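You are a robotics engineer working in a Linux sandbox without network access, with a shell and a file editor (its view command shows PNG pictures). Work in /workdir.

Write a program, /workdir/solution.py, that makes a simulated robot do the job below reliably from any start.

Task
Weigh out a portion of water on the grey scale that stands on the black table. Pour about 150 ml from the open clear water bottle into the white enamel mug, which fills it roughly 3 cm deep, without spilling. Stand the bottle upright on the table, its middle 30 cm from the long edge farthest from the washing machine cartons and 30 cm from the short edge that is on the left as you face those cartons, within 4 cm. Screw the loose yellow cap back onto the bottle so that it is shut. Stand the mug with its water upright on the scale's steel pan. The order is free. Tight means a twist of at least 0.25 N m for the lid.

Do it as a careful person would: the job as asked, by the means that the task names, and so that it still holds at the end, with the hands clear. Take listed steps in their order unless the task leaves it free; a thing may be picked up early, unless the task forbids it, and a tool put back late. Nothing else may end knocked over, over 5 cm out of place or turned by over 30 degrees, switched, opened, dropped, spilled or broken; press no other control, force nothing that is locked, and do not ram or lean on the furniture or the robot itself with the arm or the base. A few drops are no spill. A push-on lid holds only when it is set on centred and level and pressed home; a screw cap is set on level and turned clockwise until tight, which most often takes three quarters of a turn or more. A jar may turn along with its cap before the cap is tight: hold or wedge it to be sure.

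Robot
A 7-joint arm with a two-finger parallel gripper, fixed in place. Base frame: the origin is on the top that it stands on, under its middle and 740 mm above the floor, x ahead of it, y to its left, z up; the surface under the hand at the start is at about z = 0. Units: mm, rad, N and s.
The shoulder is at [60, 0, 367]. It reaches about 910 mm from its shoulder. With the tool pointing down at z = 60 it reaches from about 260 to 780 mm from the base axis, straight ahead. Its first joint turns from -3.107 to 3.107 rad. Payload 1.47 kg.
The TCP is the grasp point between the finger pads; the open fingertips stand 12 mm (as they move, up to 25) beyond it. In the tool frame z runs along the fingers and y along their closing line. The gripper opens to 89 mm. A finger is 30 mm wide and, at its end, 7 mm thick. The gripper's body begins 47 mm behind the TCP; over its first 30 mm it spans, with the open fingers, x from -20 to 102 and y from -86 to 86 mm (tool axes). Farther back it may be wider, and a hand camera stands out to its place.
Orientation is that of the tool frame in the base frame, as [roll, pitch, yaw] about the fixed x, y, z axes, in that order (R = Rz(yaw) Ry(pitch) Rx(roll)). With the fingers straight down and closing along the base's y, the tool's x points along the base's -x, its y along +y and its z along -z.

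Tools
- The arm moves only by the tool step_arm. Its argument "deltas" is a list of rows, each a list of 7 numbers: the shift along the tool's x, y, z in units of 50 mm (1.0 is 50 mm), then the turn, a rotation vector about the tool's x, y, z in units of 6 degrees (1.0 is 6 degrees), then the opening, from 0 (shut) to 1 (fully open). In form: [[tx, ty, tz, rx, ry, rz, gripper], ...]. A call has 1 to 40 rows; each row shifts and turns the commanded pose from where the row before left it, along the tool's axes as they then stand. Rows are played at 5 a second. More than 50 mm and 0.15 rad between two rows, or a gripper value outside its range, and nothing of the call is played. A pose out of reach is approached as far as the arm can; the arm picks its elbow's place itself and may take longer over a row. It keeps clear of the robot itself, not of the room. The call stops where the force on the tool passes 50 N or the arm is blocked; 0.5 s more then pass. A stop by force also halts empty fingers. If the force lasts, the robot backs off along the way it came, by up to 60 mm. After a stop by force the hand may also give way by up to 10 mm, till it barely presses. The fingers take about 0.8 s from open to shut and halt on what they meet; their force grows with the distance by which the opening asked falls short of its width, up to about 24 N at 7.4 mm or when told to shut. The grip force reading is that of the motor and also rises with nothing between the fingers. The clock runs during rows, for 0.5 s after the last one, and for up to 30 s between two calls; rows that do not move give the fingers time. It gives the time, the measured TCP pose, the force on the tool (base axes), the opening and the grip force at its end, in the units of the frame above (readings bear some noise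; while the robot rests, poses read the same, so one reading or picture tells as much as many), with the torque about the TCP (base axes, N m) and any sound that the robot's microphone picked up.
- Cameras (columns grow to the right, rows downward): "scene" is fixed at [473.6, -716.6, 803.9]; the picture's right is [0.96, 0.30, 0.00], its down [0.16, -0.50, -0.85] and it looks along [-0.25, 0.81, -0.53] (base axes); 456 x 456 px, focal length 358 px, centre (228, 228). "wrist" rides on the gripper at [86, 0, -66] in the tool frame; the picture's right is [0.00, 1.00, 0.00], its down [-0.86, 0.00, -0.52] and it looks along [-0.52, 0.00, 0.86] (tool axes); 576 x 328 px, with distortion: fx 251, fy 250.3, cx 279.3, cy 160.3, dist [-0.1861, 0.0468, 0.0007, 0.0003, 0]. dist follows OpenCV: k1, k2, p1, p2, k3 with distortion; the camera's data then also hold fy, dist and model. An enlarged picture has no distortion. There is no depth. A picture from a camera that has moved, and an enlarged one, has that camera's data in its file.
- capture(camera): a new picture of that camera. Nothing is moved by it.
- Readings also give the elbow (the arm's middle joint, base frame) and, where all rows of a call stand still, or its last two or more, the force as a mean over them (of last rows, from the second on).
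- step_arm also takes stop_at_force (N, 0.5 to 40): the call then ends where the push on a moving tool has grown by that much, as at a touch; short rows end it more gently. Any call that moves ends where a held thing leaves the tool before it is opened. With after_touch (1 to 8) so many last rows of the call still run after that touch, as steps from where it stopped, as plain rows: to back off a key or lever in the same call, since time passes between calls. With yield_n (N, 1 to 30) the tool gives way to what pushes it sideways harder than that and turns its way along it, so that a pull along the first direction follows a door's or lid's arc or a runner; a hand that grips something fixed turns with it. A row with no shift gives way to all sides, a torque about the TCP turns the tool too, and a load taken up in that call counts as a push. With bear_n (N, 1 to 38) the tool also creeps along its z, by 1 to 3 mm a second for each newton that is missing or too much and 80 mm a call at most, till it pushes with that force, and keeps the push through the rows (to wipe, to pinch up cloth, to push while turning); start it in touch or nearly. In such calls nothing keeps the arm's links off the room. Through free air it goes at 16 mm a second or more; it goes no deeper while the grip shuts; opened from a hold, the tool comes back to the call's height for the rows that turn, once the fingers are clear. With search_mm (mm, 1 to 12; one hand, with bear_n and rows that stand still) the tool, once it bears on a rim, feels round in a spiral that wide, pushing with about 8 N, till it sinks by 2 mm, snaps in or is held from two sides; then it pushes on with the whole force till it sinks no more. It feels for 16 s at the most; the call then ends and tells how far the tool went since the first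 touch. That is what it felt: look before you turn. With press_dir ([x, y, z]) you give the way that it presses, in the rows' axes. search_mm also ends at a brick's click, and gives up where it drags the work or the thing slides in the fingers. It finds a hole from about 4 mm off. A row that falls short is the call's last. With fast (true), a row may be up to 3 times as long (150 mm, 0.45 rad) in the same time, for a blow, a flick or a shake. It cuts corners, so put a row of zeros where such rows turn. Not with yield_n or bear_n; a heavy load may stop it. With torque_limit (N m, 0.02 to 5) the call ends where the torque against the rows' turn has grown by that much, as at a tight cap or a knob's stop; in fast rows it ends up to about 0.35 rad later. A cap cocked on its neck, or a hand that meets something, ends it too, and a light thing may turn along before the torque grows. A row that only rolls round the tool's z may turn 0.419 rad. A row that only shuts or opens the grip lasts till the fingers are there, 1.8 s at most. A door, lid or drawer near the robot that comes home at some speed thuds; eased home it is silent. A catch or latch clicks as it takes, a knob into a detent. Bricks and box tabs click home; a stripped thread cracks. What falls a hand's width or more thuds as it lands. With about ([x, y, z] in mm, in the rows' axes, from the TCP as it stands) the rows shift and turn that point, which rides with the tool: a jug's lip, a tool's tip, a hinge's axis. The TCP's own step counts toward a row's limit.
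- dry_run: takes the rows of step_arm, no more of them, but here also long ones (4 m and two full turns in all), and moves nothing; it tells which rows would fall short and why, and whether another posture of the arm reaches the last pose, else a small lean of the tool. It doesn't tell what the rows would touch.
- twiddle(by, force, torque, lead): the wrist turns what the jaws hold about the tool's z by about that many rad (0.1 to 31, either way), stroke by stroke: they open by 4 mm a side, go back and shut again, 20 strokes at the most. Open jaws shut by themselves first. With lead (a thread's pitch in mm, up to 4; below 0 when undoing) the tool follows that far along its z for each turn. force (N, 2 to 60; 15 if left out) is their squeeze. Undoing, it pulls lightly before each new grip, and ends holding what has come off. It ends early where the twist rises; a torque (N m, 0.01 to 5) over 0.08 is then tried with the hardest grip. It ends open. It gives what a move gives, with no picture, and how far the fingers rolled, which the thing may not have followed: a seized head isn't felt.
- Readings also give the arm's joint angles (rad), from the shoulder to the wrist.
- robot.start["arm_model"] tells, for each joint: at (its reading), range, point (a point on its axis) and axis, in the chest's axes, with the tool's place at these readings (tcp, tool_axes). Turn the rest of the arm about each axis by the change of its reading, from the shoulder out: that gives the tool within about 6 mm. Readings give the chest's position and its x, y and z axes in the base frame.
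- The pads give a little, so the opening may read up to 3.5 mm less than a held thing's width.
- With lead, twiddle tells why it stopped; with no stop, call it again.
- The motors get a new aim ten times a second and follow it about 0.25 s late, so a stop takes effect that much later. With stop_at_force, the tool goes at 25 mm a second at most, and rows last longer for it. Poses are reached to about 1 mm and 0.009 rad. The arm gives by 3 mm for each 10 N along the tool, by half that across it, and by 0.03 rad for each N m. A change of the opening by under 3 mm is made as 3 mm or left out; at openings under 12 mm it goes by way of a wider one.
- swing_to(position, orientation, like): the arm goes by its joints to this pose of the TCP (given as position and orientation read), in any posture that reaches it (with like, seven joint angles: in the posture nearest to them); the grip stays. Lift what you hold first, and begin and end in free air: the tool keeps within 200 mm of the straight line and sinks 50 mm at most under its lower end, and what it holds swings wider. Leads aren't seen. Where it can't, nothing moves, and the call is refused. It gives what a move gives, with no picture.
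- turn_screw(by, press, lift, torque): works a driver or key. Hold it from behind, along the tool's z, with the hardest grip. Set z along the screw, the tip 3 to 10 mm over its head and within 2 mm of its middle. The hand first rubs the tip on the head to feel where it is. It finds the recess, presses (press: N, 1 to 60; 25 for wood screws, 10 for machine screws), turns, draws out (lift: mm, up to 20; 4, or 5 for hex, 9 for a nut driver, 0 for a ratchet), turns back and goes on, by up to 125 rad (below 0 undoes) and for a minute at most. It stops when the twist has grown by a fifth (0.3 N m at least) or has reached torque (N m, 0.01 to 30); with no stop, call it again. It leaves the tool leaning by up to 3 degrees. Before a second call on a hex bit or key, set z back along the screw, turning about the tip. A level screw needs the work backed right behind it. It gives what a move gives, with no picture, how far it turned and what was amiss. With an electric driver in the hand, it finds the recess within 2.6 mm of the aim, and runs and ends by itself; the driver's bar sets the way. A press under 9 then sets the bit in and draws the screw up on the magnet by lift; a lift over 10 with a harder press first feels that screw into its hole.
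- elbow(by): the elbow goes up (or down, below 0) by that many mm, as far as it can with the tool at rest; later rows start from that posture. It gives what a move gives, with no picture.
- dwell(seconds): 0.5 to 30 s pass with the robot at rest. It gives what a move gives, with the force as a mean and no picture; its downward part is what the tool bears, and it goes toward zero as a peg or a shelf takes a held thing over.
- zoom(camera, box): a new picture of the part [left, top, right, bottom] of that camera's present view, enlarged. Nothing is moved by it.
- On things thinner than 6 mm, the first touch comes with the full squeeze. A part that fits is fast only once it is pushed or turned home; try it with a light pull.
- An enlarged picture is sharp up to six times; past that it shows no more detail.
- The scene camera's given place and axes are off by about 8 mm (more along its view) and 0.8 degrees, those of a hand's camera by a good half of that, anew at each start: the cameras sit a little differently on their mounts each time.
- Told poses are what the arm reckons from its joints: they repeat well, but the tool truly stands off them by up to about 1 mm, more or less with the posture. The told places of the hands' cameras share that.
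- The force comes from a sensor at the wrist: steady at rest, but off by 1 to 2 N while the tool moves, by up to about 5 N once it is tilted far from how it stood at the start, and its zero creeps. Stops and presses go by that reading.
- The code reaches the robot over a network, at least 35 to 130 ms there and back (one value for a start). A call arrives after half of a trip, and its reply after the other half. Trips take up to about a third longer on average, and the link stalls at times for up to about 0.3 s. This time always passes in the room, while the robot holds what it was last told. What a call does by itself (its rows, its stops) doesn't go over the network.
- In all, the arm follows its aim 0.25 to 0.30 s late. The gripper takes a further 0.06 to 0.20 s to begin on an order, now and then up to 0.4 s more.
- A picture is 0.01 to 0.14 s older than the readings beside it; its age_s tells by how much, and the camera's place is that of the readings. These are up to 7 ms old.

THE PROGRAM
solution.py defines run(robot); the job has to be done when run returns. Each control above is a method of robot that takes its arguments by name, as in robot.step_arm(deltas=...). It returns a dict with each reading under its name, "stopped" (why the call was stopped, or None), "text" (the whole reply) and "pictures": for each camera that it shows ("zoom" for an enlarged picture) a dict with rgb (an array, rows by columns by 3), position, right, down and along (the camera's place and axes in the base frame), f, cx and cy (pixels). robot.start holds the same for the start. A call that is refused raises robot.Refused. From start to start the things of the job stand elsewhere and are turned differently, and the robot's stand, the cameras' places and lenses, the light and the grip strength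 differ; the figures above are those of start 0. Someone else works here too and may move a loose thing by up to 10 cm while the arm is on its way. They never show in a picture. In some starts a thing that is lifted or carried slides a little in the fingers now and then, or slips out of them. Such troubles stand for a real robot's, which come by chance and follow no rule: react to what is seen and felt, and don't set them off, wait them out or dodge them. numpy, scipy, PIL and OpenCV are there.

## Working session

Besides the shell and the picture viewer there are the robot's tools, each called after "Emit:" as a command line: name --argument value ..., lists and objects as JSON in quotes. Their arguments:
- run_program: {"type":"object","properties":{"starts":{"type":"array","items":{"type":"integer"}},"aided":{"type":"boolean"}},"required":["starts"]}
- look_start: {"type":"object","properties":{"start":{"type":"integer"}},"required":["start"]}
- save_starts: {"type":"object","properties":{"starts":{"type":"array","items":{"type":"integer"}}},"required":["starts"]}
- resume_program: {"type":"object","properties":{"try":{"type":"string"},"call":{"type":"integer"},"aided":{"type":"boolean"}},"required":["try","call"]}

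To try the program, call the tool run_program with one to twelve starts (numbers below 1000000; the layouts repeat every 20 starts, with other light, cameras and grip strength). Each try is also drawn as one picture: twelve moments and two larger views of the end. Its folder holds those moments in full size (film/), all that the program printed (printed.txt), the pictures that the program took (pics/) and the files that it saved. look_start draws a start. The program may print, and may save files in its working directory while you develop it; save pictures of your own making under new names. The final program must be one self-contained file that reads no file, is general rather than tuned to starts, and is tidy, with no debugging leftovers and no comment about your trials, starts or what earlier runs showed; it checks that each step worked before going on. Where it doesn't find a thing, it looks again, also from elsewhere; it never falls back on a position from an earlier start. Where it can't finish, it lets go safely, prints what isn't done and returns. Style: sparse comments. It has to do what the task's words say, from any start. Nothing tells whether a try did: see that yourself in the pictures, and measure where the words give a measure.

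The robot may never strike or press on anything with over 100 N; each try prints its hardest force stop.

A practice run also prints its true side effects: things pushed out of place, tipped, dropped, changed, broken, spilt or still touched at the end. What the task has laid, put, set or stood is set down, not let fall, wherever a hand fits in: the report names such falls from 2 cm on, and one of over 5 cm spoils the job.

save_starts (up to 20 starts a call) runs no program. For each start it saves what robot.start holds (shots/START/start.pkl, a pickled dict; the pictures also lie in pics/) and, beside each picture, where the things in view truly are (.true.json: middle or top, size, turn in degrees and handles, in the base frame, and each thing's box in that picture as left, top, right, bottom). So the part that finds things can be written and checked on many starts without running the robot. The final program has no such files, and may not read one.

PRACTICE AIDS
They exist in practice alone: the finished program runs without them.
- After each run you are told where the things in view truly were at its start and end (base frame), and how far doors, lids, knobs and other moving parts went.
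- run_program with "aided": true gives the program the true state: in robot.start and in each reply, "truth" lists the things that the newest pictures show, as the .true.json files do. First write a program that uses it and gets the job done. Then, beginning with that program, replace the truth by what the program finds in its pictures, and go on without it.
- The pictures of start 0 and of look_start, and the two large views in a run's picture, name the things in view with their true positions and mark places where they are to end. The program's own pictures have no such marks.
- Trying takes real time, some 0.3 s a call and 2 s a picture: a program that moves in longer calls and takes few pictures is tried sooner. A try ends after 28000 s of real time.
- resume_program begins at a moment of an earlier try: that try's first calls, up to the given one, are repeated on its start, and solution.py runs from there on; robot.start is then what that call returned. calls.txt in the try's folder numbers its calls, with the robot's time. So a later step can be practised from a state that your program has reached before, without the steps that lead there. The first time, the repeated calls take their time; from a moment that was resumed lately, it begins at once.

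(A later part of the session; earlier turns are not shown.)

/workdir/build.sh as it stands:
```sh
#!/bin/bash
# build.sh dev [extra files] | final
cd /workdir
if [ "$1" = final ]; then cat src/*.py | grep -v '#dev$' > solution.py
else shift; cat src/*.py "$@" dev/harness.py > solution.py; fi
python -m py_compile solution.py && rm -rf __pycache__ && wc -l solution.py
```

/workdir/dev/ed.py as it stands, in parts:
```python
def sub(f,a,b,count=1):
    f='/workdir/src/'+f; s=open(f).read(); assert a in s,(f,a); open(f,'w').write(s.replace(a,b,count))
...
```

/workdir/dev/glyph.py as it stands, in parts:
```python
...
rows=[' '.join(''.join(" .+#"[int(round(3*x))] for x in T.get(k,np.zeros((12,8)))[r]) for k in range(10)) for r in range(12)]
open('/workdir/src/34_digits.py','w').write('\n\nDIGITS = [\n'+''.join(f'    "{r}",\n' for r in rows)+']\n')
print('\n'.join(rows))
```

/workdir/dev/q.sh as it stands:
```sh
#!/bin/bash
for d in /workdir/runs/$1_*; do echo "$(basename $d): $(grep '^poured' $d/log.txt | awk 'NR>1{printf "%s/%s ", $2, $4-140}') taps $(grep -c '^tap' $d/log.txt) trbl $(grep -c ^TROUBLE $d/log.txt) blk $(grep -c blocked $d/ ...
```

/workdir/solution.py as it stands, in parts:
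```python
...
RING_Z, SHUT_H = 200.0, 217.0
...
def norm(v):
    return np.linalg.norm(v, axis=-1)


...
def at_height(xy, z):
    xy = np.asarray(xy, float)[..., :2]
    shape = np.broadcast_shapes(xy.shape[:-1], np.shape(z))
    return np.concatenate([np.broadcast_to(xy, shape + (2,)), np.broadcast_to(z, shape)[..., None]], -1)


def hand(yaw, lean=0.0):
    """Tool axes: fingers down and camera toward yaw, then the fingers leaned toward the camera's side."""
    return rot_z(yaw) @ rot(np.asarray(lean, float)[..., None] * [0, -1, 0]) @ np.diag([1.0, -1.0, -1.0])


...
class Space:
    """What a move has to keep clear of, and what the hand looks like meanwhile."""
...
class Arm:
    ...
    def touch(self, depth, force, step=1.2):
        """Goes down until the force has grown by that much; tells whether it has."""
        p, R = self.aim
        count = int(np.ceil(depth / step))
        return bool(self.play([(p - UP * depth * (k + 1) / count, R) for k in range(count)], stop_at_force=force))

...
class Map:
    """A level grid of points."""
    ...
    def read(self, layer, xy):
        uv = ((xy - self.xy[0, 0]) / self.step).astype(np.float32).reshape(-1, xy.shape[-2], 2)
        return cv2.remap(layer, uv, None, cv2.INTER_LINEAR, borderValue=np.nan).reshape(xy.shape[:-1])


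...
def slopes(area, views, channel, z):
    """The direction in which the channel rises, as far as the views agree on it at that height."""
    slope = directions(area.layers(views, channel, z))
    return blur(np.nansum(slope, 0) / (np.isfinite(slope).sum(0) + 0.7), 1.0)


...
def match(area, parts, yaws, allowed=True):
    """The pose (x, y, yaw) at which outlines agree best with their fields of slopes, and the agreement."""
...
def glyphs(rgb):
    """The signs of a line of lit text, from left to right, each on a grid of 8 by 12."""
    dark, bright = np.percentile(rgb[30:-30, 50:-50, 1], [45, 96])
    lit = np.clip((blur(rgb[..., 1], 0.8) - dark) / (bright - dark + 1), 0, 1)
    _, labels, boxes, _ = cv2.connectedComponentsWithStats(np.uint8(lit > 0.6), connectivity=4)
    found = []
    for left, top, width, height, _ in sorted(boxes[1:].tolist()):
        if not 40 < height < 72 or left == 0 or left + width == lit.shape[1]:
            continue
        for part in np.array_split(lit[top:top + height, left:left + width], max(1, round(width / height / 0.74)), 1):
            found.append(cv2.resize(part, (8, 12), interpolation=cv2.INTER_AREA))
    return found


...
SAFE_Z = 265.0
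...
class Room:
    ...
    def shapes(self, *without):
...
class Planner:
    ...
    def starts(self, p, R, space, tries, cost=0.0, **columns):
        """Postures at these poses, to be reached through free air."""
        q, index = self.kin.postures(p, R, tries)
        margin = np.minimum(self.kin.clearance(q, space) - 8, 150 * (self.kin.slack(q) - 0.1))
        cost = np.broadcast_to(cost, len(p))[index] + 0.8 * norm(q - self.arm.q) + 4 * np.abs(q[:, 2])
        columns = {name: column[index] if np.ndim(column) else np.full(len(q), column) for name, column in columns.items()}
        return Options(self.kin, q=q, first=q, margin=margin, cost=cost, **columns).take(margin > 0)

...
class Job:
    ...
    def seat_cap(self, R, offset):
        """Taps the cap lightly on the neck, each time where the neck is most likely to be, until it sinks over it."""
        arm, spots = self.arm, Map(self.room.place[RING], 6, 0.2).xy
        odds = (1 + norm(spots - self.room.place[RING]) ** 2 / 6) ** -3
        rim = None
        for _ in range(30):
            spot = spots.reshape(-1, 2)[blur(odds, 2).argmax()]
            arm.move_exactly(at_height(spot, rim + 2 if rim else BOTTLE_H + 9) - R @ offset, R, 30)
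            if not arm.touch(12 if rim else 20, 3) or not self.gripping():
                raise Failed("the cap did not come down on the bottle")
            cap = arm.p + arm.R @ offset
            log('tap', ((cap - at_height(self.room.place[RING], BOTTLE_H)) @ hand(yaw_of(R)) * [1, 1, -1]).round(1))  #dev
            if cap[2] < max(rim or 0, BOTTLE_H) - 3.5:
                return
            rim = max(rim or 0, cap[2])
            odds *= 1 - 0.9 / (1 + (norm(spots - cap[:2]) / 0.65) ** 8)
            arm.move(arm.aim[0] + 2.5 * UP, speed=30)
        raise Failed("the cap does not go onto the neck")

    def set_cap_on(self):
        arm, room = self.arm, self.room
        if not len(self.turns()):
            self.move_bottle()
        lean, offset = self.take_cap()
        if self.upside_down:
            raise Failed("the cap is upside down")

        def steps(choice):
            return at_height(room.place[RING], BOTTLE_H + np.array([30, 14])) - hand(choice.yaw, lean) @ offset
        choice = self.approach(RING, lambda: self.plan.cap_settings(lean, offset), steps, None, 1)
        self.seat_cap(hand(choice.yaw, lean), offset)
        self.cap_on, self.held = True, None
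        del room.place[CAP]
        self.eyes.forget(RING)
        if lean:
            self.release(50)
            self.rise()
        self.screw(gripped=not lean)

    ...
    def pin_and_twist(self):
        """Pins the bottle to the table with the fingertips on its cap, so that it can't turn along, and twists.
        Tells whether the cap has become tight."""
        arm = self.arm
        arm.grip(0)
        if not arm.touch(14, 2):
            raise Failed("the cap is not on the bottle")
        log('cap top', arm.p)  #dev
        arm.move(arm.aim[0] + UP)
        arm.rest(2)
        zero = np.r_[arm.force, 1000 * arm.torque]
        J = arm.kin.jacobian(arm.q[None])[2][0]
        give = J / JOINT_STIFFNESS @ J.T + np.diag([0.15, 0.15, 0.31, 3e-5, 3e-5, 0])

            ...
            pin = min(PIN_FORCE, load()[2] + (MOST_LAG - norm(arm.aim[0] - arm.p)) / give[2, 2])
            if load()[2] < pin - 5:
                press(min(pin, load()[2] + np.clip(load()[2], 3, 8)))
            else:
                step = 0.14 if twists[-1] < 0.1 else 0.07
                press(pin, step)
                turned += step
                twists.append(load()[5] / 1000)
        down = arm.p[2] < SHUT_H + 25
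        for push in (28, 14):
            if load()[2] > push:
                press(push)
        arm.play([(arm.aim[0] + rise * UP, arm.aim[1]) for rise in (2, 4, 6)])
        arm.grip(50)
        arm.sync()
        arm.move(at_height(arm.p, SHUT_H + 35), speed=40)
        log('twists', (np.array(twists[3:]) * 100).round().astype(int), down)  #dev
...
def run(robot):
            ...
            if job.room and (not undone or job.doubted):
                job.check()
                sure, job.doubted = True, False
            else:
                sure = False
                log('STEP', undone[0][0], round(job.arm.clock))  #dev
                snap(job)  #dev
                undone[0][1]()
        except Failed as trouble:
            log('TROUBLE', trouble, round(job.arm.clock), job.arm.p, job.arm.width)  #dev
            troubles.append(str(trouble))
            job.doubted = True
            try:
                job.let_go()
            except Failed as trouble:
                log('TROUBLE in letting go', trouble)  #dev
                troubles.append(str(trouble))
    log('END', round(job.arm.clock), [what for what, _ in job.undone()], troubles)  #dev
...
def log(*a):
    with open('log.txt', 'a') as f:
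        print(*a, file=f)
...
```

```bash
cd /workdir && cat dev/ed.py && python - <<'EOF'
exec(open('dev/ed.py').read())
sub(J, "down = arm.p[2] < SHUT_H + 25", "down = arm.p[2] < SHUT_H + 30")
sub(J, "arm.touch(12 if rim else 20, 3)", "arm.touch(12 if rim else 26, 3)")
sub(J, "if not arm.touch(14, 2):", "if not arm.touch(18, 2):")
EOF
./build.sh final; sed -n 90,560p solution.py
```

```text
def sub(f,a,b,count=1):
    f='/workdir/src/'+f; s=open(f).read(); assert a in s,(f,a); open(f,'w').write(s.replace(a,b,count))
def between(f,a,b,new):
    f='/workdir/src/'+f; s=open(f).read(); i=s.index(a); j=s.index(b,i); open(f,'w').write(s[:i]+new+s[j:])
H,K,A,V,F,E,P,J='00_head.py','10_kin.py','20_arm.py','30_view.py','31_find.py','35_eyes.py','40_plan.py','50_job.py'
2052 solution.py
# ---------------------------------------------------------------- kinematics and clearance

# Spheres (link, x, y, z, radius) that cover the arm with all joints at zero.
LINK_SPHERES = np.array([
    (2, 60, 50, 367, 50), (2, 60, 95, 365, 50), (2, 60, 95, 420, 48), (2, 60, 90, 470, 48), (2, 60, 45, 480, 48),
    (2, 60, 0, 490, 48), (2, 60, 0, 540, 46), (3, 75, 10, 595, 50), (3, 112, 0, 660, 50), (3, 108, 45, 650, 50),
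    (4, 112, -45, 660, 48), (4, 112, -85, 660, 46), (4, 75, -80, 715, 42), (4, 40, -50, 770, 46),
    (4, 35, 0, 735, 48), (4, 35, 0, 785, 48), (4, 35, 0, 830, 46), (5, 35, 0, 872, 46), (5, 35, -35, 910, 36),
    (5, 35, -65, 950, 32), (5, 35, -62, 1002, 42), (6, 35, -25, 1002, 42), (6, 35, 15, 1002, 44),
    (6, -5, 5, 1002, 44), (6, -41, 0, 985, 47), (6, -41, 0, 1035, 42), (7, -41, 0, 1085, 41)], float)
# Spheres (x, y, z, radius) of the gripper's body and its camera, in tool axes.
HAND_SPHERES = np.array([
    (0, 0, -125, 40), (0, 22, -92, 32), (0, -22, -92, 32), (0, 24, -64, 24), (0, -24, -64, 24),
    (-42, 0, -105, 22), (0, 50, -160, 14), (0, -50, -160, 14), (50, 0, -100, 13), (70, 0, -85, 13),
    (90, 0, -68, 20)], float)
NOTHING = np.zeros((0, 4))


def prism(xy, z0, z1, half=(0, 0), radius=0.0, yaw=0.0):
    """An upright box with rounded corners; with no half sizes, a cylinder."""
    return np.array([xy[0], xy[1], z0, z1, half[0], half[1], radius, yaw], float)


OWN_STAND = [prism((-2, 38), 0, 100, (140, 176)), prism((-105, 170), 0, 900, radius=36),
             prism(SHOULDER, 0, 420, radius=56)]


def distance(points, shapes):
    """Distance from each point to the nearest of the prisms."""
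    best = np.full(points.shape[:-1], 1e4, points.dtype)
    for x, y, z0, z1, hx, hy, radius, yaw in np.reshape(shapes, (-1, 8)).tolist():
        dx, dy = points[..., 0] - x, points[..., 1] - y
        if hx or hy:
            c, s = float(np.cos(yaw)), float(np.sin(yaw))
            a, b = np.abs(c * dx + s * dy) - hx, np.abs(c * dy - s * dx) - hy
            side = np.hypot(np.maximum(a, 0), np.maximum(b, 0)) + np.minimum(np.maximum(a, b), 0) - radius
        else:
            side = np.hypot(dx, dy) - radius
        top = np.maximum(z0 - points[..., 2], points[..., 2] - z1)
        gap = np.hypot(np.maximum(side, 0), np.maximum(top, 0)) + np.minimum(np.maximum(side, top), 0)
        best = np.minimum(best, gap)
    return best


class Space:
    """What a move has to keep clear of, and what the hand looks like meanwhile."""

    def __init__(self, shapes, width=FULL_OPEN, load=NOTHING):
        self.shapes = shapes
        y = width / 2
        fingers = [(0, side * (y + out), z, 17) for side in (1, -1) for out, z in ((25, -55), (15, -25), (4, 6))]
        self.tool = np.vstack([HAND_SPHERES, fingers, load])


class Kinematics:
    def __init__(self, model, chest):
        self.lo, self.hi = np.array(model["range"]).T
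        self._set(np.array(model["point"]) + chest, unit(model["axis"]), np.array(model["tcp"]) + chest,
                  Rotation.from_matrix(np.array(model["tool_axes"]).T).as_matrix())
        p, R, points, axes, _ = self.forward(-np.array([model["at"]]))
        self._set(points[0], axes[0], p[0], R[0])
        self.link = LINK_SPHERES[:, 0].astype(int) - 1
        self.random = np.random.default_rng(1)

    def _set(self, points, axes, tcp, tool):
        self.points, self.axes, self.tcp, self.tool = points, axes, tcp, tool
        self.skew = np.array([np.cross(np.eye(3), a) for a in axes])

    def forward(self, q):
        R, t = np.eye(3), np.zeros((len(q), 3))
        points, axes, links = [], [], []
        for i, K in enumerate(self.skew):
            points.append(R @ self.points[i] + t)
            R = R @ (np.eye(3) + np.sin(q[:, i, None, None]) * K + (1 - np.cos(q[:, i, None, None])) * (K @ K))
            t = points[-1] - R @ self.points[i]
            axes.append(R @ self.axes[i])
            links.append((R, t))
        return R @ self.tcp + t, R @ self.tool, np.stack(points, 1), np.stack(axes, 1), links

    def jacobian(self, q):
        p, R, points, axes, _ = self.forward(q)
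        return p, R, np.concatenate([np.cross(axes, p[:, None] - points), axes], 2).transpose(0, 2, 1)

    def solve(self, q, p, R, rounds, rest=None):
        """Least-motion inverse kinematics, as the arm itself moves; gives the joints and the miss in mm."""
        scale = np.array([1 / 300] * 3 + [1] * 3)
        for k in range(rounds + 1):
            p0, R0, J = self.jacobian(q)
            E = R @ R0.transpose(0, 2, 1)
            twist = np.stack([E[:, 2, 1] - E[:, 1, 2], E[:, 0, 2] - E[:, 2, 0], E[:, 1, 0] - E[:, 0, 1]], 1) / 2
            angle = np.arctan2(norm(twist), (np.trace(E, axis1=1, axis2=2) - 1) / 2)
            error = np.hstack([p - p0, twist * (angle / (norm(twist) + 1e-9))[:, None]]) * scale
            if k == rounds:
                return q, 300 * norm(error)
            J = J * scale[:, None]
            pull = 0.25 * (rest - q) if rest is not None and k < rounds - 7 else np.zeros_like(q)
            Jt = J.transpose(0, 2, 1)
            step = pull + (Jt @ np.linalg.solve(J @ Jt + 1e-4 * np.eye(6), (error - turn(J, pull))[..., None]))[..., 0]
            q = np.clip(q + step / np.maximum(1, np.abs(step).max(1, keepdims=True) / 0.5), self.lo, self.hi)

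    def postures(self, p, R, tries):
        """Different postures for each pose, and the number of the pose that each belongs to."""
        index = np.repeat(np.arange(len(p)), tries)
        swivel = self.random.uniform(-0.9, 0.9, len(index))
        rest = np.tile([0, 0.4, 0, 1.8, 0, 0.8, 0], (len(index), 1))
        rest[:, 0], rest[:, 2] = azimuth((p - 220 * R[..., 2])[index]) + swivel, -0.8 * swivel
        seed = rest + self.random.uniform(-1, 1, rest.shape) * [0, 0, 0, 0, 2.7, 1.2, 2.4]
        rest[:, 4:] = 0.5 * (seed[:, 4:] + rest[:, 4:])
        q, miss = self.solve(seed, p[index], R[index], 22, rest)
        good = (miss < 0.5) & (self.slack(q) > 0.05)
        return q[good], index[good]

    def slack(self, q):
        return np.minimum(q - self.lo, self.hi - q).min(-1)

    def clearance(self, q, space):
        p, R, _, _, links = self.forward(q)
        parts = [LINK_SPHERES[self.link == i, 1:4] @ A.transpose(0, 2, 1) + t[:, None] for i, (A, t) in enumerate(links)]
        centre = np.concatenate(parts + [space.tool[:, :3] @ R.transpose(0, 2, 1) + p[:, None]], 1).astype(np.float32)
        radius = np.r_[LINK_SPHERES[:, 4], space.tool[:, 3]].astype(np.float32)
        link = np.r_[self.link, np.full(len(space.tool), 7)]
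        body = slice(0, len(LINK_SPHERES) + len(HAND_SPHERES))
        gaps = [centre[:, body, 2] - radius[body], distance(centre, space.shapes) - radius,
                distance(centre[:, link >= 3], OWN_STAND) - radius[link >= 3],
                distance(centre[:, link < 3], OWN_STAND[:2]) - radius[link < 3]]
        for a, b in ((link <= 2, link >= 4), ((link == 3) | (link == 4), link == 7)):
            A, B = centre[:, a], centre[:, b]
            square = (A * A).sum(2)[:, :, None] + (B * B).sum(2)[:, None] - 2 * A @ B.transpose(0, 2, 1)
            gaps.append((np.sqrt(np.maximum(square, 0)) - radius[a, None] - radius[b]).min(2) + 5)
        return np.min([g.min(1) for g in gaps], 0)

    def follow(self, q, path, space, margin=None):
        """Follows paths (points, axes) from these postures. Gives the last postures and, for each path, its
        margin: the least clearance in mm, in which nearness to a joint's end counts too. Below 0 it fails."""
        q = q.copy()
        margin = np.full(len(q), 40.0) if margin is None else margin.copy()
        points, axes = path
        for k in range(points.shape[1]):
            live = np.flatnonzero(margin > 0)
            if not len(live):
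                break
            new, miss = self.solve(q[live], points[live, k], axes[live, k], 2)
            leap = np.abs(new - q[live]).max(1)
            room = np.min([self.clearance(new, space) - 4, 150 * (self.slack(new) - 0.04), 150 * (0.4 - leap)], 0)
            margin[live] = np.where(miss < 1, np.minimum(margin[live], room), -1)
            q[live] = new
        return q, margin

    def route(self, start, goal, space):
        """Postures that lead from start to goal, joint by joint in straight lines, or None."""
        ends = self.clearance(np.array([start, goal]), space)

        def free(a, b):
            t = np.linspace(0, 1, int(np.abs(a - b).max() / 0.06) + 2)[:, None]
            q = a + (b - a) * t
            need = np.minimum.reduce([ends[0] - 2 + 40 * np.abs(q - start).max(1),
                                      ends[1] - 2 + 40 * np.abs(q - goal).max(1), np.full(len(q), 25)])
            return bool(np.all(self.clearance(q, space) >= need))

        if free(start, goal):
            return [goal]
        trees = [[(start, None)], [(goal, None)]]
        low, high = np.minimum(start, goal) - 0.8, np.maximum(start, goal) + 0.8
        low[[1, 3]] = np.minimum(low[[1, 3]], [-0.8, 0.9])
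        for k in range(1500):
            aim = np.clip(self.random.uniform(low, high), self.lo + 0.1, self.hi - 0.1)
            reached = []
            for tree in (trees[k % 2], trees[1 - k % 2]):
                near = tree[int(np.argmin([norm(node[0] - aim) for node in tree]))]
                if not reached:
                    aim = near[0] + (aim - near[0]) * min(1, 0.7 / norm(aim - near[0]))
                if not free(near[0], aim):
                    break
                tree.append((aim, near))
                reached.append(tree[-1])
            if len(reached) == 2:
                chains = [[], []]
                for chain, node in zip(chains, reached[::1 - 2 * (k % 2)]):
                    while node:
                        chain.append(node[0])
                        node = node[1]
                todo, way = chains[0][::-1] + chains[1][1:], [start]
                while len(todo) > 1:
                    far = next((j for j in range(len(todo) - 1, 1, -1) if free(todo[0], todo[j])), 1)
                    todo = todo[far:]
                    way.append(todo[0])
                return way[1:]
        return None


def line(p0, p1, R, count):
    t = np.arange(1, count + 1)[:, None] / count
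    points = p0[:, None] + (p1 - p0)[:, None] * t
    return points, np.broadcast_to(R[:, None], points.shape + (3,))


def arc(p0, p1, R, spin, count, rise=0.0, bulge=0.0):
    """A path round the shoulder from p0 to p1, on which the tool spins about the vertical by spin."""
    t = np.arange(1, count + 1) / count
    hump = np.sin(np.pi * t)
    r0, r1 = norm(p0[:, :2] - SHOULDER)[:, None], norm(p1[:, :2] - SHOULDER)[:, None]
    a0, a1 = azimuth(p0)[:, None], azimuth(p1)[:, None]
    xy = SHOULDER + (r0 + (r1 - r0) * t + bulge * hump)[..., None] * heading(a0 + (a1 - a0) * t)
    z = p0[:, 2:] + (p1 - p0)[:, 2:] * t + rise * np.tanh(3 * hump)
    return at_height(xy, z), rot_z(spin[:, None] * t) @ R[:, None]


def spin_on_the_spot(p, R, spin, count):
    return arc(p, p, R, np.broadcast_to(spin, len(p)), count)


def join(*paths):
    return tuple(np.concatenate(part, 1) for part in zip(*paths))


def pick(path, index):
    return path[0][index], path[1][index]


# ---------------------------------------------------------------- the arm

class Arm:
    """Moves the arm. aim is the commanded pose, of which every row is a change; p and R are the measured one."""

    def __init__(self, robot):
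        self.robot = robot
        self.kin = Kinematics(robot.start["arm_model"], np.array(robot.start["chest position"]))
        self.note(robot.start)
        self.aim = self.p, self.R
        self.opening = 1.0
        self.trail = []

    def note(self, reply):
        self.p = np.array(reply["position"], float)
        self.R = Rotation.from_euler("xyz", reply["orientation"]).as_matrix()
        self.q = np.array(reply["joint angles"], float)
        self.width = reply["gripper_width"]
        self.force = np.array(reply.get("mean force") or reply["contact_force"], float)
        self.torque = np.array(reply["wrist_torque"], float)
        self.clock = reply["clock"]
        return reply

    def rest(self, seconds=0.5):
        self.note(self.robot.dwell(seconds=seconds))
        return self.force

    def steady_force(self):
        self.rest()
        return self.rest(1.2)

    def sync(self):
        self.rest()
        self.aim = self.p, self.R

    def rows(self, poses):
        p, R = self.aim
        rows = []
        for p1, R1 in poses:
            rows.append(np.r_[R.T @ (p1 - p) / 50, np.degrees(rotvec(R.T @ R1)) / 6, self.opening].tolist())
            p, R = p1, R1
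        return rows

    def play(self, poses, **options):
        """One row for each pose. Gives the reason for a stop, or None."""
        for first in range(0, len(poses), 40):
            part = poses[first:first + 40]
            stopped = self.note(self.robot.step_arm(deltas=self.rows(part), **options))["stopped"]
            if stopped:
                self.sync()
                self.trail += part[:int(np.argmin([norm(p - self.p) for p, _ in part]))]
                return stopped
            self.aim = part[-1]
            self.trail += part
        return None

    def timed(self, path, speed, rate):
        """Poses along a path, five a second, easing in and out."""
        points = np.vstack([self.aim[0], np.reshape(path[0], (-1, 3))])
        axes = np.concatenate([[self.aim[1]], np.reshape(path[1], (-1, 3, 3))])
        turns = rotvec(axes[:-1].transpose(0, 2, 1) @ axes[1:])
        time = np.r_[0, np.cumsum(np.maximum(norm(np.diff(points, axis=0)) / speed, norm(turns) / rate) * 5 + 1e-6)]
        count = int(time[-1]) + (3 if time[-1] > 1 else 1)
        pace = np.minimum(np.minimum(np.arange(1, count + 1), np.arange(count, 0, -1)) / 2, 1)
        poses = []
        for s in np.interp(np.cumsum(pace) / pace.sum() * time[-1], time, np.arange(len(time))):
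            i = min(int(s), len(turns) - 1)
            poses.append((points[i] + (points[i + 1] - points[i]) * (s - i), axes[i] @ rot(turns[i] * (s - i))))
        return poses

    def travel(self, path, speed=140.0, rate=0.55):
        stopped = self.play(self.timed(path, speed, rate))
        if stopped:
            raise Stopped(stopped)

    def move(self, p, R=None, speed=140.0, rate=0.55):
        self.travel((p, self.aim[1] if R is None else R), speed, rate)

    def move_exactly(self, p, R, speed=100.0):
        self.move(p, R, speed)
        for _ in range(3):
            self.sync()
            if norm(self.p - p) < 0.5 and norm(rotvec(self.R.T @ R)) < 0.005:
                break
            self.move(p, R)

    def feel(self, p, R):
        """Moves a short way with care; tells whether something was in the way."""
        far = norm(p - self.aim[0]) > 45
        return bool(self.play(self.timed((p, R), 90 if far else 25, 0.5), **({} if far else {"stop_at_force": 5})))

    def touch(self, depth, force, step=1.2):
        """Goes down until the force has grown by that much; tells whether it has."""
        p, R = self.aim
        count = int(np.ceil(depth / step))
        return bool(self.play([(p - UP * depth * (k + 1) / count, R) for k in range(count)], stop_at_force=force))

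    def grip(self, width):
        self.opening = float(np.clip(width / FULL_OPEN, 0, 1))
        self.play([self.aim])

    def hop(self, q, splits=2):
        p, R = self.kin.forward(q[None])[:2]
        try:
            stopped = self.note(self.robot.swing_to(
                position=p[0].tolist(), orientation=Rotation.from_matrix(R[0]).as_euler("xyz").tolist(),
                like=q.tolist()))["stopped"]
        except self.robot.Refused as refusal:
            if splits:
                self.hop((self.q + q) / 2, splits - 1)
                return self.hop(q, splits - 1)
            stopped = str(refusal)
        if stopped:
            self.sync()
            raise Stopped(stopped)

    def swing(self, goal, space):
        way = self.kin.route(self.q, goal, space)
        if way is None:
            raise Stopped("no clear way for the arm")
        start = self.q
        for end in way:
            for q in np.linspace(start, end, int(np.abs(end - start).max() / 0.9) + 2)[1:]:
                self.hop(q)
            start = end
        self.sync()




# ---------------------------------------------------------------- pictures

CAMERA = np.array([86.4, 0.0, -66.0])
CAMERA_AXES = np.array([[0, -0.8562, -0.5167], [1, 0, 0], [0, -0.5167, 0.8562]])


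class View:
    """A picture of the wrist camera. mount is the correction of its told place: shift, turn and focal length."""

    def __init__(self, picture, mount, width=FULL_OPEN):
        self.rgb = np.asarray(picture["rgb"], np.float32)
        self.told = np.array(picture["position"], float)
        self.told_axes = Rotation.from_matrix(np.array([picture[k] for k in ("right", "down", "along")]).T).as_matrix()
        self.focal = np.array([picture["f"], picture.get("fy") or picture["f"]], float)
        self.centre = np.array([picture["cx"], picture["cy"]], float)
        self.dist = np.zeros(5) if picture.get("dist") is None else np.array(picture["dist"], float)
        self.mount = mount
        self.width = width

    @property
    def position(self):
        return self.told + self.told_axes @ self.mount[:3]

    @property
    def axes(self):
        return self.told_axes @ rot(self.mount[3:6])

    def project(self, points):
        d = (points - self.position) @ self.axes
        depth = np.where(d[..., 2] > 0.3 * norm(d), d[..., 2], np.nan)
        x, y = d[..., 0] / depth, d[..., 1] / depth
        k1, k2, p1, p2, k3 = self.dist
        r2 = x * x + y * y
        k = 1 + r2 * (k1 + r2 * (k2 + r2 * k3))
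        bent = np.stack([x * k + 2 * p1 * x * y + p2 * (r2 + 2 * x * x), y * k + p1 * (r2 + 2 * y * y) + 2 * p2 * x * y], -1)
        return bent * self.focal * (1 + self.mount[6]) + self.centre

    def hidden(self, points):
        """Which points lie behind the hand."""
        d = (points - self.position) @ self.axes @ CAMERA_AXES.T
        eye = CAMERA + CAMERA_AXES @ self.mount[:3]
        slack = 3 if self.mount.any() else 9
        tip = 25 - 13 * (self.width / FULL_OPEN) ** 2.5 + slack
        hidden = np.zeros(points.shape[:-1], bool)
        for x in (15 + slack, 5, -5, -15 - slack):
            t = (x - eye[0]) / np.minimum(d[..., 0], -1e-6)
            y, z = np.abs(eye[1] + t * d[..., 1]) - self.width / 2, eye[2] + t * d[..., 2]
            hidden |= (t < 1) & (z < tip) & ((y > -slack) | (z < slack - 44)) & (y < 8 + slack + 0.45 * (tip - z))
        return hidden

    def sample(self, image, points):
        """The image's values at these points of the room; nan where they can't be seen."""
        uv = self.project(points)
        seen = np.all((uv >= 1) & (uv <= np.array(image.shape[1::-1]) - 2), -1) & ~self.hidden(points)
        uv = np.where(seen[..., None], uv, 0).astype(np.float32).reshape(-1, points.shape[-2], 2)
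        values = cv2.remap(image, uv, None, cv2.INTER_LINEAR).reshape(seen.shape + image.shape[2:])
        values[~seen] = np.nan
        return values


class Map:
    """A level grid of points."""

    def __init__(self, centre, half, step):
        self.step = step
        ticks = np.arange(-round(half / step), round(half / step) + 1) * step
        self.xy = np.asarray(centre, float)[:2] + np.stack(np.meshgrid(ticks, ticks), -1)

    def layers(self, views, channel, z):
        points = at_height(self.xy, z)
        return np.array([view.sample(channel(view.rgb), points) for view in views])

    def read(self, layer, xy):
        uv = ((xy - self.xy[0, 0]) / self.step).astype(np.float32).reshape(-1, xy.shape[-2], 2)
        return cv2.remap(layer, uv, None, cv2.INTER_LINEAR, borderValue=np.nan).reshape(xy.shape[:-1])


def quantile(values, share=0.5, least=1):
    """Along the first axis, leaving out what wasn't seen."""
    values = np.sort(values, 0)
    count = np.isfinite(values).sum(0)
    place = np.maximum(count - 1, 0) * share
    low, high = (np.take_along_axis(values, k.astype(int)[None], 0)[0] for k in (np.floor(place), np.ceil(place)))
    return np.where(count >= least, low + (high - low) * (place % 1), np.nan).astype(np.float32)


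def lightness(rgb):
    return np.log(rgb[..., 0] + rgb[..., 1] + 16)


def yellowness(rgb):
    r, g, b = np.moveaxis(rgb, -1, 0)
    return 3 * (np.minimum(r, 1.3 * g) - b) / (r + b + 24)


# ---------------------------------------------------------------- finding things

def greenness(rgb):
    r, g, b = np.moveaxis(rgb, -1, 0)
    return np.maximum(g - np.maximum(r, b) - 20, 0) / 60


def table_tone(rgb):
    return lightness(rgb) - 2 * np.log((rgb[..., 2] + 8) / (rgb[..., 1] + 8))


def whiteness(rgb):
    return 1.3 * np.log(rgb[..., :2].min(-1) + 80)


def blur(layer, sigma):
    return cv2.GaussianBlur(np.nan_to_num(layer).astype(np.float32), (0, 0), sigma)


def directions(layers):
    slope = np.stack(np.gradient(layers, axis=(2, 1)), -1)
    return slope / (norm(slope)[..., None] + 0.12)


def correlate(field, kernel):
    return cv2.filter2D(np.float32(field), -1, np.float32(kernel), borderType=cv2.BORDER_CONSTANT)
```

```bash
cd /workdir && sed -n 560,800p solution.py; python -m pyflakes solution.py 2>&1 | head; awk 'length>130{print FILENAME": "FNR": "length}' solution.py | head -30
```

```text
def slopes(area, views, channel, z):
    """The direction in which the channel rises, as far as the views agree on it at that height."""
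    slope = directions(area.layers(views, channel, z))
    return blur(np.nansum(slope, 0) / (np.isfinite(slope).sum(0) + 0.7), 1.0)


def edge(a, b):
    """Points from a to b, with the normal that points to the left."""
    a, b = np.array(a, float), np.array(b, float)
    points = np.linspace(a, b, int(norm(b - a) / 4))
    return np.hstack([points, np.tile(unit([a[1] - b[1], b[0] - a[0]]), (len(points), 1))])


def match(area, parts, yaws, allowed=True):
    """The pose (x, y, yaw) at which outlines agree best with their fields of slopes, and the agreement."""
    best = -np.inf, None
    for yaw in yaws:
        R, total = rot_z(yaw)[:2, :2], 0
        for field, outline in parts:
            cell = np.round(outline[:, :2] @ R.T / area.step).astype(int)
            reach = np.abs(cell).max()
            kernel = np.zeros((2 * reach + 1, 2 * reach + 1, field.shape[2]), np.float32)
            weight = outline[:, 2:] @ R.T if field.shape[2] == 2 else outline[:, 2:]
            np.add.at(kernel, (cell[:, 1] + reach, cell[:, 0] + reach), weight)
            total = total + sum(correlate(field[..., k], kernel[..., k]) for k in range(field.shape[2]))
        total = np.where(allowed, total, -np.inf)
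        if total.max() > best[0]:
            best = total.max(), np.r_[area.xy.reshape(-1, 2)[total.argmax()], yaw]
    return best[1], best[0] / sum(len(outline) for _, outline in parts)


def to_base(pose, xy):
    return pose[:2] + np.asarray(xy, float) @ rot_z(pose[2])[:2, :2].T


def to_local(pose, xy):
    return (np.asarray(xy, float)[..., :2] - pose[:2]) @ rot_z(pose[2])[:2, :2]


def on_table(table, xy, inset=0.0):
    return np.all(np.abs(to_local(table, xy)) < TABLE / 2 - inset, -1)


def find_table(views):
    """The table's pose: its y points away from the cartons, so its x points to the left as one faces them."""
    area = Map((150, 0), 1350, 7)
    x, y = TABLE / 2
    corners = [(x, y), (x, -y), (-x, -y), (-x, y)]
    outline = np.vstack([edge(corners[k - 1], corners[k]) for k in range(4)])
    table, _ = match(area, [(slopes(area, views, table_tone, 0), outline)], np.radians(np.arange(0, 180, 1.5)), norm(area.xy) < 750)
    area = Map(table, 760, 3)
    table, score = match(area, [(slopes(area, views, table_tone, 0), outline)], table[2] + np.radians(np.arange(-1.6, 1.7, 0.2)),
                         norm(area.xy - table[:2]) < 30)
    brown = []
    for side in (-1, 1):
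        points = at_height(to_base(table, np.stack(grid(np.arange(-600, 601, 30), side * np.arange(850, 1051, 50)), -1)), 0)
        seen = quantile(np.array([view.sample(yellowness(view.rgb), points) for view in views]))
        brown.append(np.sum(seen > 0.3) / (np.isfinite(seen).sum() + 10))
    if score < 0.08 or abs(brown[0] - brown[1]) < 0.25:
        return None
    return table + [0, 0, np.pi * (brown[1] > brown[0])]


def find_scale(views, table):
    """The pose of the pan's middle; its y points toward the display."""
    pan = np.vstack([edge((157, -110), (157, 110)), edge((150, 120), (-150, 120)), edge((-157, 110), (-157, -110))])
    apron = np.vstack([edge((-157, -120), (-157, -198)), edge((-155, -200), (155, -200)), edge((157, -198), (157, -120))])
    text = np.stack([np.linspace(-30, 30, 15), np.full(15, DISPLAY_Y), np.full(15, 10)], -1)
    scale = np.r_[table[:2], 0]
    for half, step, yaws in ((800, 7, np.arange(0, 360, 3)), (300, 3, np.arange(-3, 3.1, 0.75))):
        area = Map(scale, half, step)
        green = blur(np.minimum(quantile(area.layers(views, greenness, DISPLAY_Z), 1), 1), 20 / step)
        parts = [(slopes(area, views, lightness, PAN_Z), pan), (slopes(area, views, lightness, 48), apron),
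                 (green[..., None], text)]
        scale, score = match(area, parts, scale[2] + np.radians(yaws), on_table(table, area.xy))
    return scale if score > 0.12 else None


def find_clutter(views, table, known):
    """Prisms over the coloured things on the table that are no part of the job."""
    area = Map(table, 740, 5)
    warm = quantile(area.layers(views, yellowness, 45)) > 0.2
    warm &= on_table(table, area.xy, 15) & np.all([norm(area.xy - xy) > 75 for xy in known], 0)
    warm = cv2.morphologyEx(np.uint8(warm), cv2.MORPH_OPEN, np.ones((3, 3)))
    count, labels = cv2.connectedComponents(cv2.dilate(warm, np.ones((9, 9))))
    shapes = []
    for k in range(1, count):
        if warm[labels == k].sum() > 40:
            centre, size, angle = cv2.minAreaRect(np.float32(area.xy[labels == k]))
            shapes.append(prism(centre, 0, 125, np.array(size) / 2, 12, np.radians(angle)))
    return shapes


class Round:
    """A kind of round thing. Going outward, its channel falls at its radius and may rise at another.
    That outline lies from low to high above what it stands on, and a neck may stand up inside it."""

    def __init__(self, name, channel, radius, low, high, rise=None, neck=0.0):
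        self.name, self.channel, self.radius, self.low, self.high = name, channel, radius, low, high
        self.rise, self.neck = rise, neck
        self.z = (low + high) / 2

    def candidates(self, views, area, allowed, base=0.0, slack=0.0):
        """Likely places with their scores, best first."""
        eye = views[0].position - at_height(area.xy.mean((0, 1)), base + self.z)
        stretch = eye[:2] / max(eye[2], 60) * (self.high - self.low) / 2 * (len(views) == 1)
        offset = Map((0, 0), self.radius + 8 + norm(stretch), area.step).xy
        offset = offset - np.clip(offset @ stretch / (stretch @ stretch + 1e-6), -1, 1)[..., None] * stretch
        r = norm(offset) + 1e-6
        band = np.exp(-((r - self.radius) / area.step / 1.2) ** 2)
        weight = band / band.sum()
        if self.rise:
            band = np.exp(-((r - self.rise) / area.step) ** 2)
            weight = 0.6 * weight - 0.4 * band / band.sum()
        inward = -offset / r[..., None]
        sectors = [(weight * np.maximum(inward @ way, 0) ** 4)[..., None] * inward * 16 / 3 for way in heading(circle(6))]
        reach = np.ones((2 * round(slack / area.step) + 1,) * 2)
        total, count = 0, 0
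        for view in views:
            slope = directions(area.layers([view], self.channel, base + self.z))[0]
            seen = correlate(np.isfinite(slope[..., 0]), np.abs(weight))
            slope = np.nan_to_num(slope)
            parts = [correlate(slope[..., 0], k[..., 0]) + correlate(slope[..., 1], k[..., 1]) for k in sectors]
            score = np.sort(parts, 0)[:4].mean(0)
            total, count = total + cv2.dilate(score, reach) + 0.1 * score, count + seen ** 3
        score = np.where(allowed, total / (count + 0.4), 0)
        found = []
        while len(found) < 4 and score.max() > 0.06:
            xy = area.xy.reshape(-1, 2)[score.argmax()]
            around = at_height(xy + (self.radius + 8) * heading(circle(24)), base + self.z)
            if not quantile(np.ravel([view.sample(yellowness(view.rgb), around) for view in views])) > 0.35:
                found.append((xy, score.max()))
            score[norm(area.xy - xy) < 45] = 0
        return found

    def fit(self, view, centre, share=0.5):
        """The middle of the outline near this point; None if it isn't there."""
        image = cv2.GaussianBlur(self.channel(view.rgb), (0, 0), 1.0)
        radius, eye = self.radius, view.position - centre
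        pixel = norm(eye) / view.focal[0]
        ways = heading(circle(90))
        if self.neck:
            sight = radius * ways[:, None] + np.linspace(0, self.neck / eye[2], 8)[:, None] * (eye[:2] - radius * ways)[:, None]
            ways = ways[norm(sight).min(1) > radius - 2]
        out = at_height(ways, 0)
        for span, gate in ((5.0, 1.2), (2.5, 0.6), (1.5, 0.45)):
            span, gate = span + pixel, gate * max(1, self.radius / 25) + 0.2 * pixel
            near = np.sum(out * (view.position - centre - radius * out), 1) > 0
            rim = centre + np.where(near, -1, 1)[:, None] * (self.high - self.low) / 2 * UP
            steps = np.arange(-span, span + 0.01, 0.1) + radius
            profile = view.sample(image, rim[:, None] + out[:, None] * steps[:, None])
            if self.channel is yellowness and not self.rise:
                profile = np.maximum.accumulate(profile[:, ::-1], 1)[:, ::-1]
            fall = np.nan_to_num(profile[:, :-8] - profile[:, 8:], nan=-1)
            edge_at = steps[4:-4][fall.argmax(1)]
            usable = (fall.max(1) > 0.04) & np.isfinite(profile).all(1)
            if usable.mean() < share:
                return None
            terms = np.c_[ways, np.ones(len(ways))][usable]
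            solution = least_squares(lambda x: np.r_[terms @ x - edge_at[usable], 1.5 * (x[2] - self.radius)],
                                     [0, 0, radius], loss="cauchy", f_scale=gate / 2).x
            agreeing = np.sum(np.abs(terms @ solution - edge_at[usable]) < gate) / len(ways)
            centre, radius = centre + at_height(solution, 0), solution[2]
        return centre if agreeing >= share and abs(radius - self.radius) < 0.08 * self.radius + 0.5 * pixel else None

    def gone(self, view, xy, ground):
        """Whether the picture shows that the thing has left that place."""
        inner, outer = (view.sample(self.channel(view.rgb), at_height(xy + r * heading(circle(60)), ground + self.z))
                        for r in (self.radius - 1.5, self.radius + 3))
        if self.channel is yellowness:
            return bool(quantile(inner, least=10) < 0.25)
        return bool(quantile(inner - outer, least=10) < 0.06)


CAP = Round("cap", yellowness, CAP_R - 0.7, 0, CAP_H - 1)
RING = Round("bottle", yellowness, CAP_R - 0.2, RING_Z - 2, RING_Z + 2, rise=12, neck=BOTTLE_H - RING_Z)
CAPPED = Round("bottle", yellowness, CAP_R - 0.7, RING_Z - 2, SHUT_H - 1)
MUG = Round("mug", whiteness, MUG_R - 1.5, MUG_H - 1, MUG_H - 1)
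MUG_ON_PAN = Round("mug", whiteness, MUG_R - 1.7, MUG_H - 1, MUG_H - 1, rise=MUG_R + 1)


def find_handle(view, xy, ground):
    """The direction of the mug's handle: a bright bar with darker flanks."""
    angles = circle(120)
    along, across = heading(angles)[:, None, None], heading(angles + np.pi / 2)[:, None, None]
    places = xy + along * np.arange(50, 69, 3)[:, None] + across * np.array([0, 13, -13])[:, None, None]
    bar, left, right = np.moveaxis(view.sample(whiteness(view.rgb), at_height(places, ground + 68)), 1, 0)
    score = np.nan_to_num(bar - np.fmax(left, right)).mean(1)
    score = score + np.roll(score, 1) + np.roll(score, -1)
    return angles[score.argmax()] if score.max() > 0.3 else None


def is_hollow(view, xy, ground):
    """Whether the cap shows its inside, which has a dark groove between its middle and its rim."""
    rays = xy + np.arange(1, 15.1, 0.5)[:, None, None] * heading(circle(36))
    shade = view.sample(blur(lightness(view.rgb), 1), at_height(rays, ground + CAP_H))
    inner, outer = np.fmax.accumulate(shade), np.fmax.accumulate(shade[::-1])[::-1]
    return bool(quantile(np.max(np.minimum(inner, outer) - shade, 0), 0.7) > 0.45)


def find_lying_mug(views, xy):
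    """The pose (x, y, yaw of its mouth) of a mug that lies on its side near that place, or None.
    It is white between its two flanks and from its bottom to its rim, and the rim is blue."""
    pose, radius, half = np.r_[xy, 0], MUG_R - 1.5, MUG_H / 2
    t = np.linspace(-1, 1, 6)[:, None]
    for step, count, turns, gap in ((5, 9, circle(30), 4), (1.5, 4, np.arange(-4, 5) / 20, 2.5),
                                    (0.5, 4, np.arange(-4, 5) / 80, 1.5)):
        ticks = step * np.arange(-count, count + 1)
        poses = pose + np.stack(grid(ticks, ticks, turns), -1)
        centre, axis = at_height(poses, radius + 1)[:, None], at_height(heading(poses[:, 2]), 0)[:, None]
        sides, arches = 0, []
        for view in views:
            across = unit(np.cross(axis, view.position - centre))
            arch = radius * (np.cos(1.2 * t) * np.cross(across, axis) + np.sin(1.2 * t) * across)
            facing = np.sign(np.sum((view.position - centre) * axis, -1, keepdims=True) + half)
            inner, outer = (view.sample(blur(whiteness(view.rgb), 0.8), centre + np.hstack([
                28 * t * axis + (radius + d) * across, 28 * t * axis - (radius + d) * across,
                (half - 4 + d) * axis + arch, -(half + d) * axis + facing * arch])) for d in (-gap, gap))
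            sides += np.nan_to_num(inner - outer).clip(-0.9, 0.9).reshape(len(poses), 4, -1).mean(2) / len(views)
            arches.append(centre + arch)
        score = (sides.mean(1) + sides.min(1)) / 2
        best = score.argmax()
        ends = np.outer([1, -1], np.arange(half - 8, half + 7))[..., None, None] * axis[best]
        mouth, bottom = sum(np.nan_to_num(view.sample(-yellowness(view.rgb), arch[best] + ends)).max(1).mean(1)
                            for view, arch in zip(views, arches))
        pose = poses[best] + [0, 0, np.pi * (bottom > mouth)]
    return pose if score[best] > 0.16 else None


DIGITS = [
    " .+##+.    +##.    .+##+.   .+##+.      ##+  .######.   +##+.  +#######  .+###.   .+##+. ",
    ".######. .####.   .######. .######.    +##+  +##++++.  +#####. +####### .##++##. .###### ",
    "+#+. +#+ ##+##.   +#+  +#+ +#+ .+#+   .###+  +#+      .##. +#.     .+#+ +#+  +#+ +#+ .##+",
    "+#+  +#+ + .##.   ...  +#+ ...  +#+   +#+#+  +#+      +#+          .##. +#+  +#+ ##.  +#+",
    "##.  .##   .##.        ##+     .##.  .#+.#+  +#++##.  ##..++.      +#+  +##..##. ##.  +##",
    "##.  .##   .##.       +##.   .###.   +#..#+  +######. #######.    .##    +####+  +#+..###",
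    "##.  .##   .##.      +##.    .###+. .#+ .#+  +++ .+#+ ###..+#+    ##+   .##++##. .#######",
    "##.  .##   .##.    .+##.       .+#+ +#..+#+.      .## ##+  .##   .##.   ##.  +##  .++++##",
    "+#+  +#+   .##.    +#+.    ...  .## ######## ..   .## +#+  .##   +#+    ##.  .##      +#+",
python3.13: No module named pyflakes
solution.py: 611: 132
solution.py: 1250: 131
solution.py: 1649: 141
```

```bash
cd /workdir && grep -H "^TROUBLE" runs/0[234]*/log.txt | grep -E "slip|between|come to stand|come up|come down" | sed 's#runs/##; s#/log.txt##' | tr -s ' ' | cut -c1-130 | head -40; grep -l "^slid" runs/0[234]*/log.txt | sed 's#runs/##; s#/log.txt##' | tr '\n' ' '
```

```text
026_start1:TROUBLE the cap is not between the fingers 534 [495.2 396.5 228.9] 0.0
026_start5:TROUBLE the cap is not between the fingers 513 [ 5.4 -204.2 228.5] 0.0
047_start65:TROUBLE the cap did not come down on the bottle 492 [ 3.9 -210.4 228.2] 31.2
029_start1 029_start5 030_start11 030_start12 034_start0 034_start13 034_start14 034_start15 034_start18 034_start36 043_start42 043_start45 043_start46 043_start47 043_start48 043_start63 044_start46 044_start52 044_start53 044_start54 044_start55 044_start58 045_start57 045_start61 045_start62 045_start65 045_start66 045_start72 047_start65 047_start72 047_start74 047_start75 047_start77 047_start78 047_start79 047_start80 047_start90 # NOTES (dev only)
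```

```bash
cd /workdir && sed -n '611p;1250p;1649p' solution.py; cat > /tmp/unused.py <<'EOF'
import ast,sys,collections
src=open('/workdir/solution.py').read(); t=ast.parse(src)
loads=collections.Counter(); stores=collections.defaultdict(list)
for n in ast.walk(t):
    if isinstance(n,ast.Name):
        (loads.update([n.id]) if isinstance(n.ctx,ast.Load) else stores[n.id].append(n.lineno))
    elif isinstance(n,ast.Attribute):
        (loads.update([n.attr]) if isinstance(n.ctx,ast.Load) else stores[n.attr].append(n.lineno))
    elif isinstance(n,(ast.FunctionDef,ast.ClassDef)): stores[n.name].append(n.lineno)
print('never loaded:',{k:v for k,v in stores.items() if not loads[k] and not k.startswith('_')})
for f in ast.walk(t):
    if isinstance(f,ast.FunctionDef):
        l={n.id for n in ast.walk(f) if isinstance(n,ast.Name) and isinstance(n.ctx,ast.Load)}
        s={n.id for n in ast.walk(f) if isinstance(n,ast.Name) and isinstance(n.ctx,ast.Store)}|{a.arg for a in f.args.args}
        u=s-l-{'_','self'}
        if u: print(f.name,f.lineno,u)
EOF
python /tmp/unused.py; grep -n "#" solution.py | grep -v '"' | cut -c1-150
```

```text
    table, _ = match(area, [(slopes(area, views, table_tone, 0), outline)], np.radians(np.arange(0, 180, 1.5)), norm(area.xy) < 750)
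        o = self.starts(at_height(low, SAFE_Z), hand(yaw, lean), Space(self.room.shapes()), 6, 22 * np.abs(lean) + 6 * (lean != 0),
            np.minimum.at(extra, onward.way, onward.cost - o.cost[onward.way] + o.margin[onward.way].clip(0, 22) - onward.margin.clip(0, 22))
never loaded: {'run': [2028], 'clock': [329]}
glyphs 900 {'labels'}
set_cap_on 1875 {'arm'}
9:# Sizes of the things, in mm.
90:# ---------------------------------------------------------------- kinematics and clearance
92:# Spheres (link, x, y, z, radius) that cover the arm with all joints at zero.
100:# Spheres (x, y, z, radius) of the gripper's body and its camera, in tool axes.
309:# ---------------------------------------------------------------- the arm
439:# ---------------------------------------------------------------- pictures
534:# ---------------------------------------------------------------- finding things
924:# ---------------------------------------------------------------- the room and the plans
1322:# ---------------------------------------------------------------- the job
1326:# In degrees: a tilt at which even a full bottle loses little, and by the tilt the grams that each further degree gives.
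1330:# How hard to pin the bottle, and how far the arm's aim may lead it before it counts as blocked.
1345:    # Getting about.
1373:    # Looking.
1427:                # Seen from several sides, the cap shows how the camera sits on the hand.
1569:    # The mug.
1613:    # The scale.
1636:        # If the display can't be read, the weight that the wrist has felt has to do.
1639:    # The bottle.
1801:    # The cap.
2000:    # The whole.
```

```bash
cd /workdir && python - <<'EOF'
exec(open('dev/ed.py').read())
sub(A, 'self.clock = reply["clock"]\n', 'self.clock = reply["clock"]  #dev\n')
sub('34_digits.py' if 'labels, boxes' in open('src/34_digits.py').read() else E, "_, labels, boxes, _ = cv2.connectedComponentsWithStats(np.uint8(lit > 0.6), connectivity=4)", "boxes = cv2.connectedComponentsWithStats(np.uint8(lit > 0.6), connectivity=4)[2]")
sub(J, """    def set_cap_on(self):
        arm, room = self.arm, self.room
""", """    def set_cap_on(self):
        room = self.room
""")
sub(F, """    table, _ = match(area, [(slopes(area, views, table_tone, 0), outline)], np.radians(np.arange(0, 180, 1.5)), norm(area.xy) < 750)
    area = Map(table, 760, 3)
    table, score = match(area, [(slopes(area, views, table_tone, 0), outline)], table[2] + np.radians(np.arange(-1.6, 1.7, 0.2)),
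                         norm(area.xy - table[:2]) < 30)
""", """    table, _ = match(area, [(slopes(area, views, table_tone, 0), outline)],
                     np.radians(np.arange(0, 180, 1.5)), norm(area.xy) < 750)
    area = Map(table, 760, 3)
    table, score = match(area, [(slopes(area, views, table_tone, 0), outline)],
                         table[2] + np.radians(np.arange(-1.6, 1.7, 0.2)), norm(area.xy - table[:2]) < 30)
""")
sub(P, """        o = self.starts(at_height(low, SAFE_Z), hand(yaw, lean), Space(self.room.shapes()), 6, 22 * np.abs(lean) + 6 * (lean != 0),
                        yaw=yaw, lean=lean, low=low)
""", """        o = self.starts(at_height(low, SAFE_Z), hand(yaw, lean), Space(self.room.shapes()), 6,
                        22 * np.abs(lean) + 6 * (lean != 0), yaw=yaw, lean=lean, low=low)
""")
sub(J, """            np.minimum.at(extra, onward.way, onward.cost - o.cost[onward.way] + o.margin[onward.way].clip(0, 22) - onward.margin.clip(0, 22))
""", """            before = o.cost - o.margin.clip(0, 22)
            np.minimum.at(extra, onward.way, onward.cost - onward.margin.clip(0, 22) - before[onward.way])
""")
sub(J, "        except Failed as trouble:\n            log('TROUBLE',", "        except (Failed, robot.Refused) as trouble:\n            log('TROUBLE',")
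sub(J, "            except Failed as trouble:\n                log('TROUBLE in letting go'", "            except (Failed, robot.Refused) as trouble:\n                log('TROUBLE in letting go'")
s=open('src/20_arm.py').read(); open('src/20_arm.py','w').write(s.rstrip('\n')+'\n')
EOF
./build.sh final; python /tmp/unused.py; awk 'length>128{print FNR": "length}' solution.py; awk 'NF==0{b++; if(b>2)print "blank",FNR; next}{b=0}' solution.py; sed -n 1610,1665p solution.py
```

```text
2051 solution.py
never loaded: {'run': [2027]}
845: 130

    # The scale.

    def take_reading(self):
        """Reads the display; the first reading is that of the empty mug. A surprising one has to be read twice."""
        before, shown = self.shown, self.eyes.display(self.room.scale)
        if shown is None or shown < MUG_MASS - 40:
            return None
        self.shown = shown
        if abs(shown - (self.tare or MUG_MASS) - self.poured) > 45 and shown != before:
            return None
        self.tare = self.tare or shown
        self.poured, self.weighed = shown - self.tare, True
        return shown

    def weigh(self):
        options = self.plan.fronts(self.room.display(0), self.room.scale[2] - np.pi / 2)
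        self.arm.grip(FULL_OPEN)
        for _ in range(4):
            if self.weighed or not len(options):
                break
            choice = self.go(options, "read the scale")
            self.take_reading()
            options = options.take(norm(options.spot - choice.spot) > 90)
        # If the display can't be read, the weight that the wrist has felt has to do.
        self.tare, self.weighed = self.tare or MUG_MASS, True

    # The bottle.

    def bottle_ways(self):
        """Grips of the bottle that lead on to pouring, and from there to standing it where it can be capped."""
        xy = self.room.place[RING]
        o = self.plan.pours(self.plan.bottle_grips(xy, CARRY_Z), at_height(xy, CARRY_Z))
        if len(o):
            o = o.take(distinct(o, 60))
            onward = self.ways_down(o.add(way=np.arange(len(o))), o.p1, o.pour_yaw)
            extra = np.full(len(o), 60.0)
            before = o.cost - o.margin.clip(0, 22)
            np.minimum.at(extra, onward.way, onward.cost - onward.margin.clip(0, 22) - before[onward.way])
            o = o.add(cost=o.cost + extra)
        return o

    def ways_down(self, options, p, yaw):
        goal, others = self.plan.capping_spots()
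        found = self.plan.set_downs(options, p, yaw, goal)
        if not np.any(found.margin > 10):
            found = self.plan.set_downs(options, p, yaw, others[:10])
        return found

    def take_bottle(self, planned):
        arm, room = self.arm, self.room

        def steps(choice):
            xy = room.place[RING]
            return at_height(xy - STAND_OFF * heading(choice.yaw), np.array([228, 198, 168, 140, GRIP_Z]))
        choice = self.approach(RING, planned, steps, FULL_OPEN)
```

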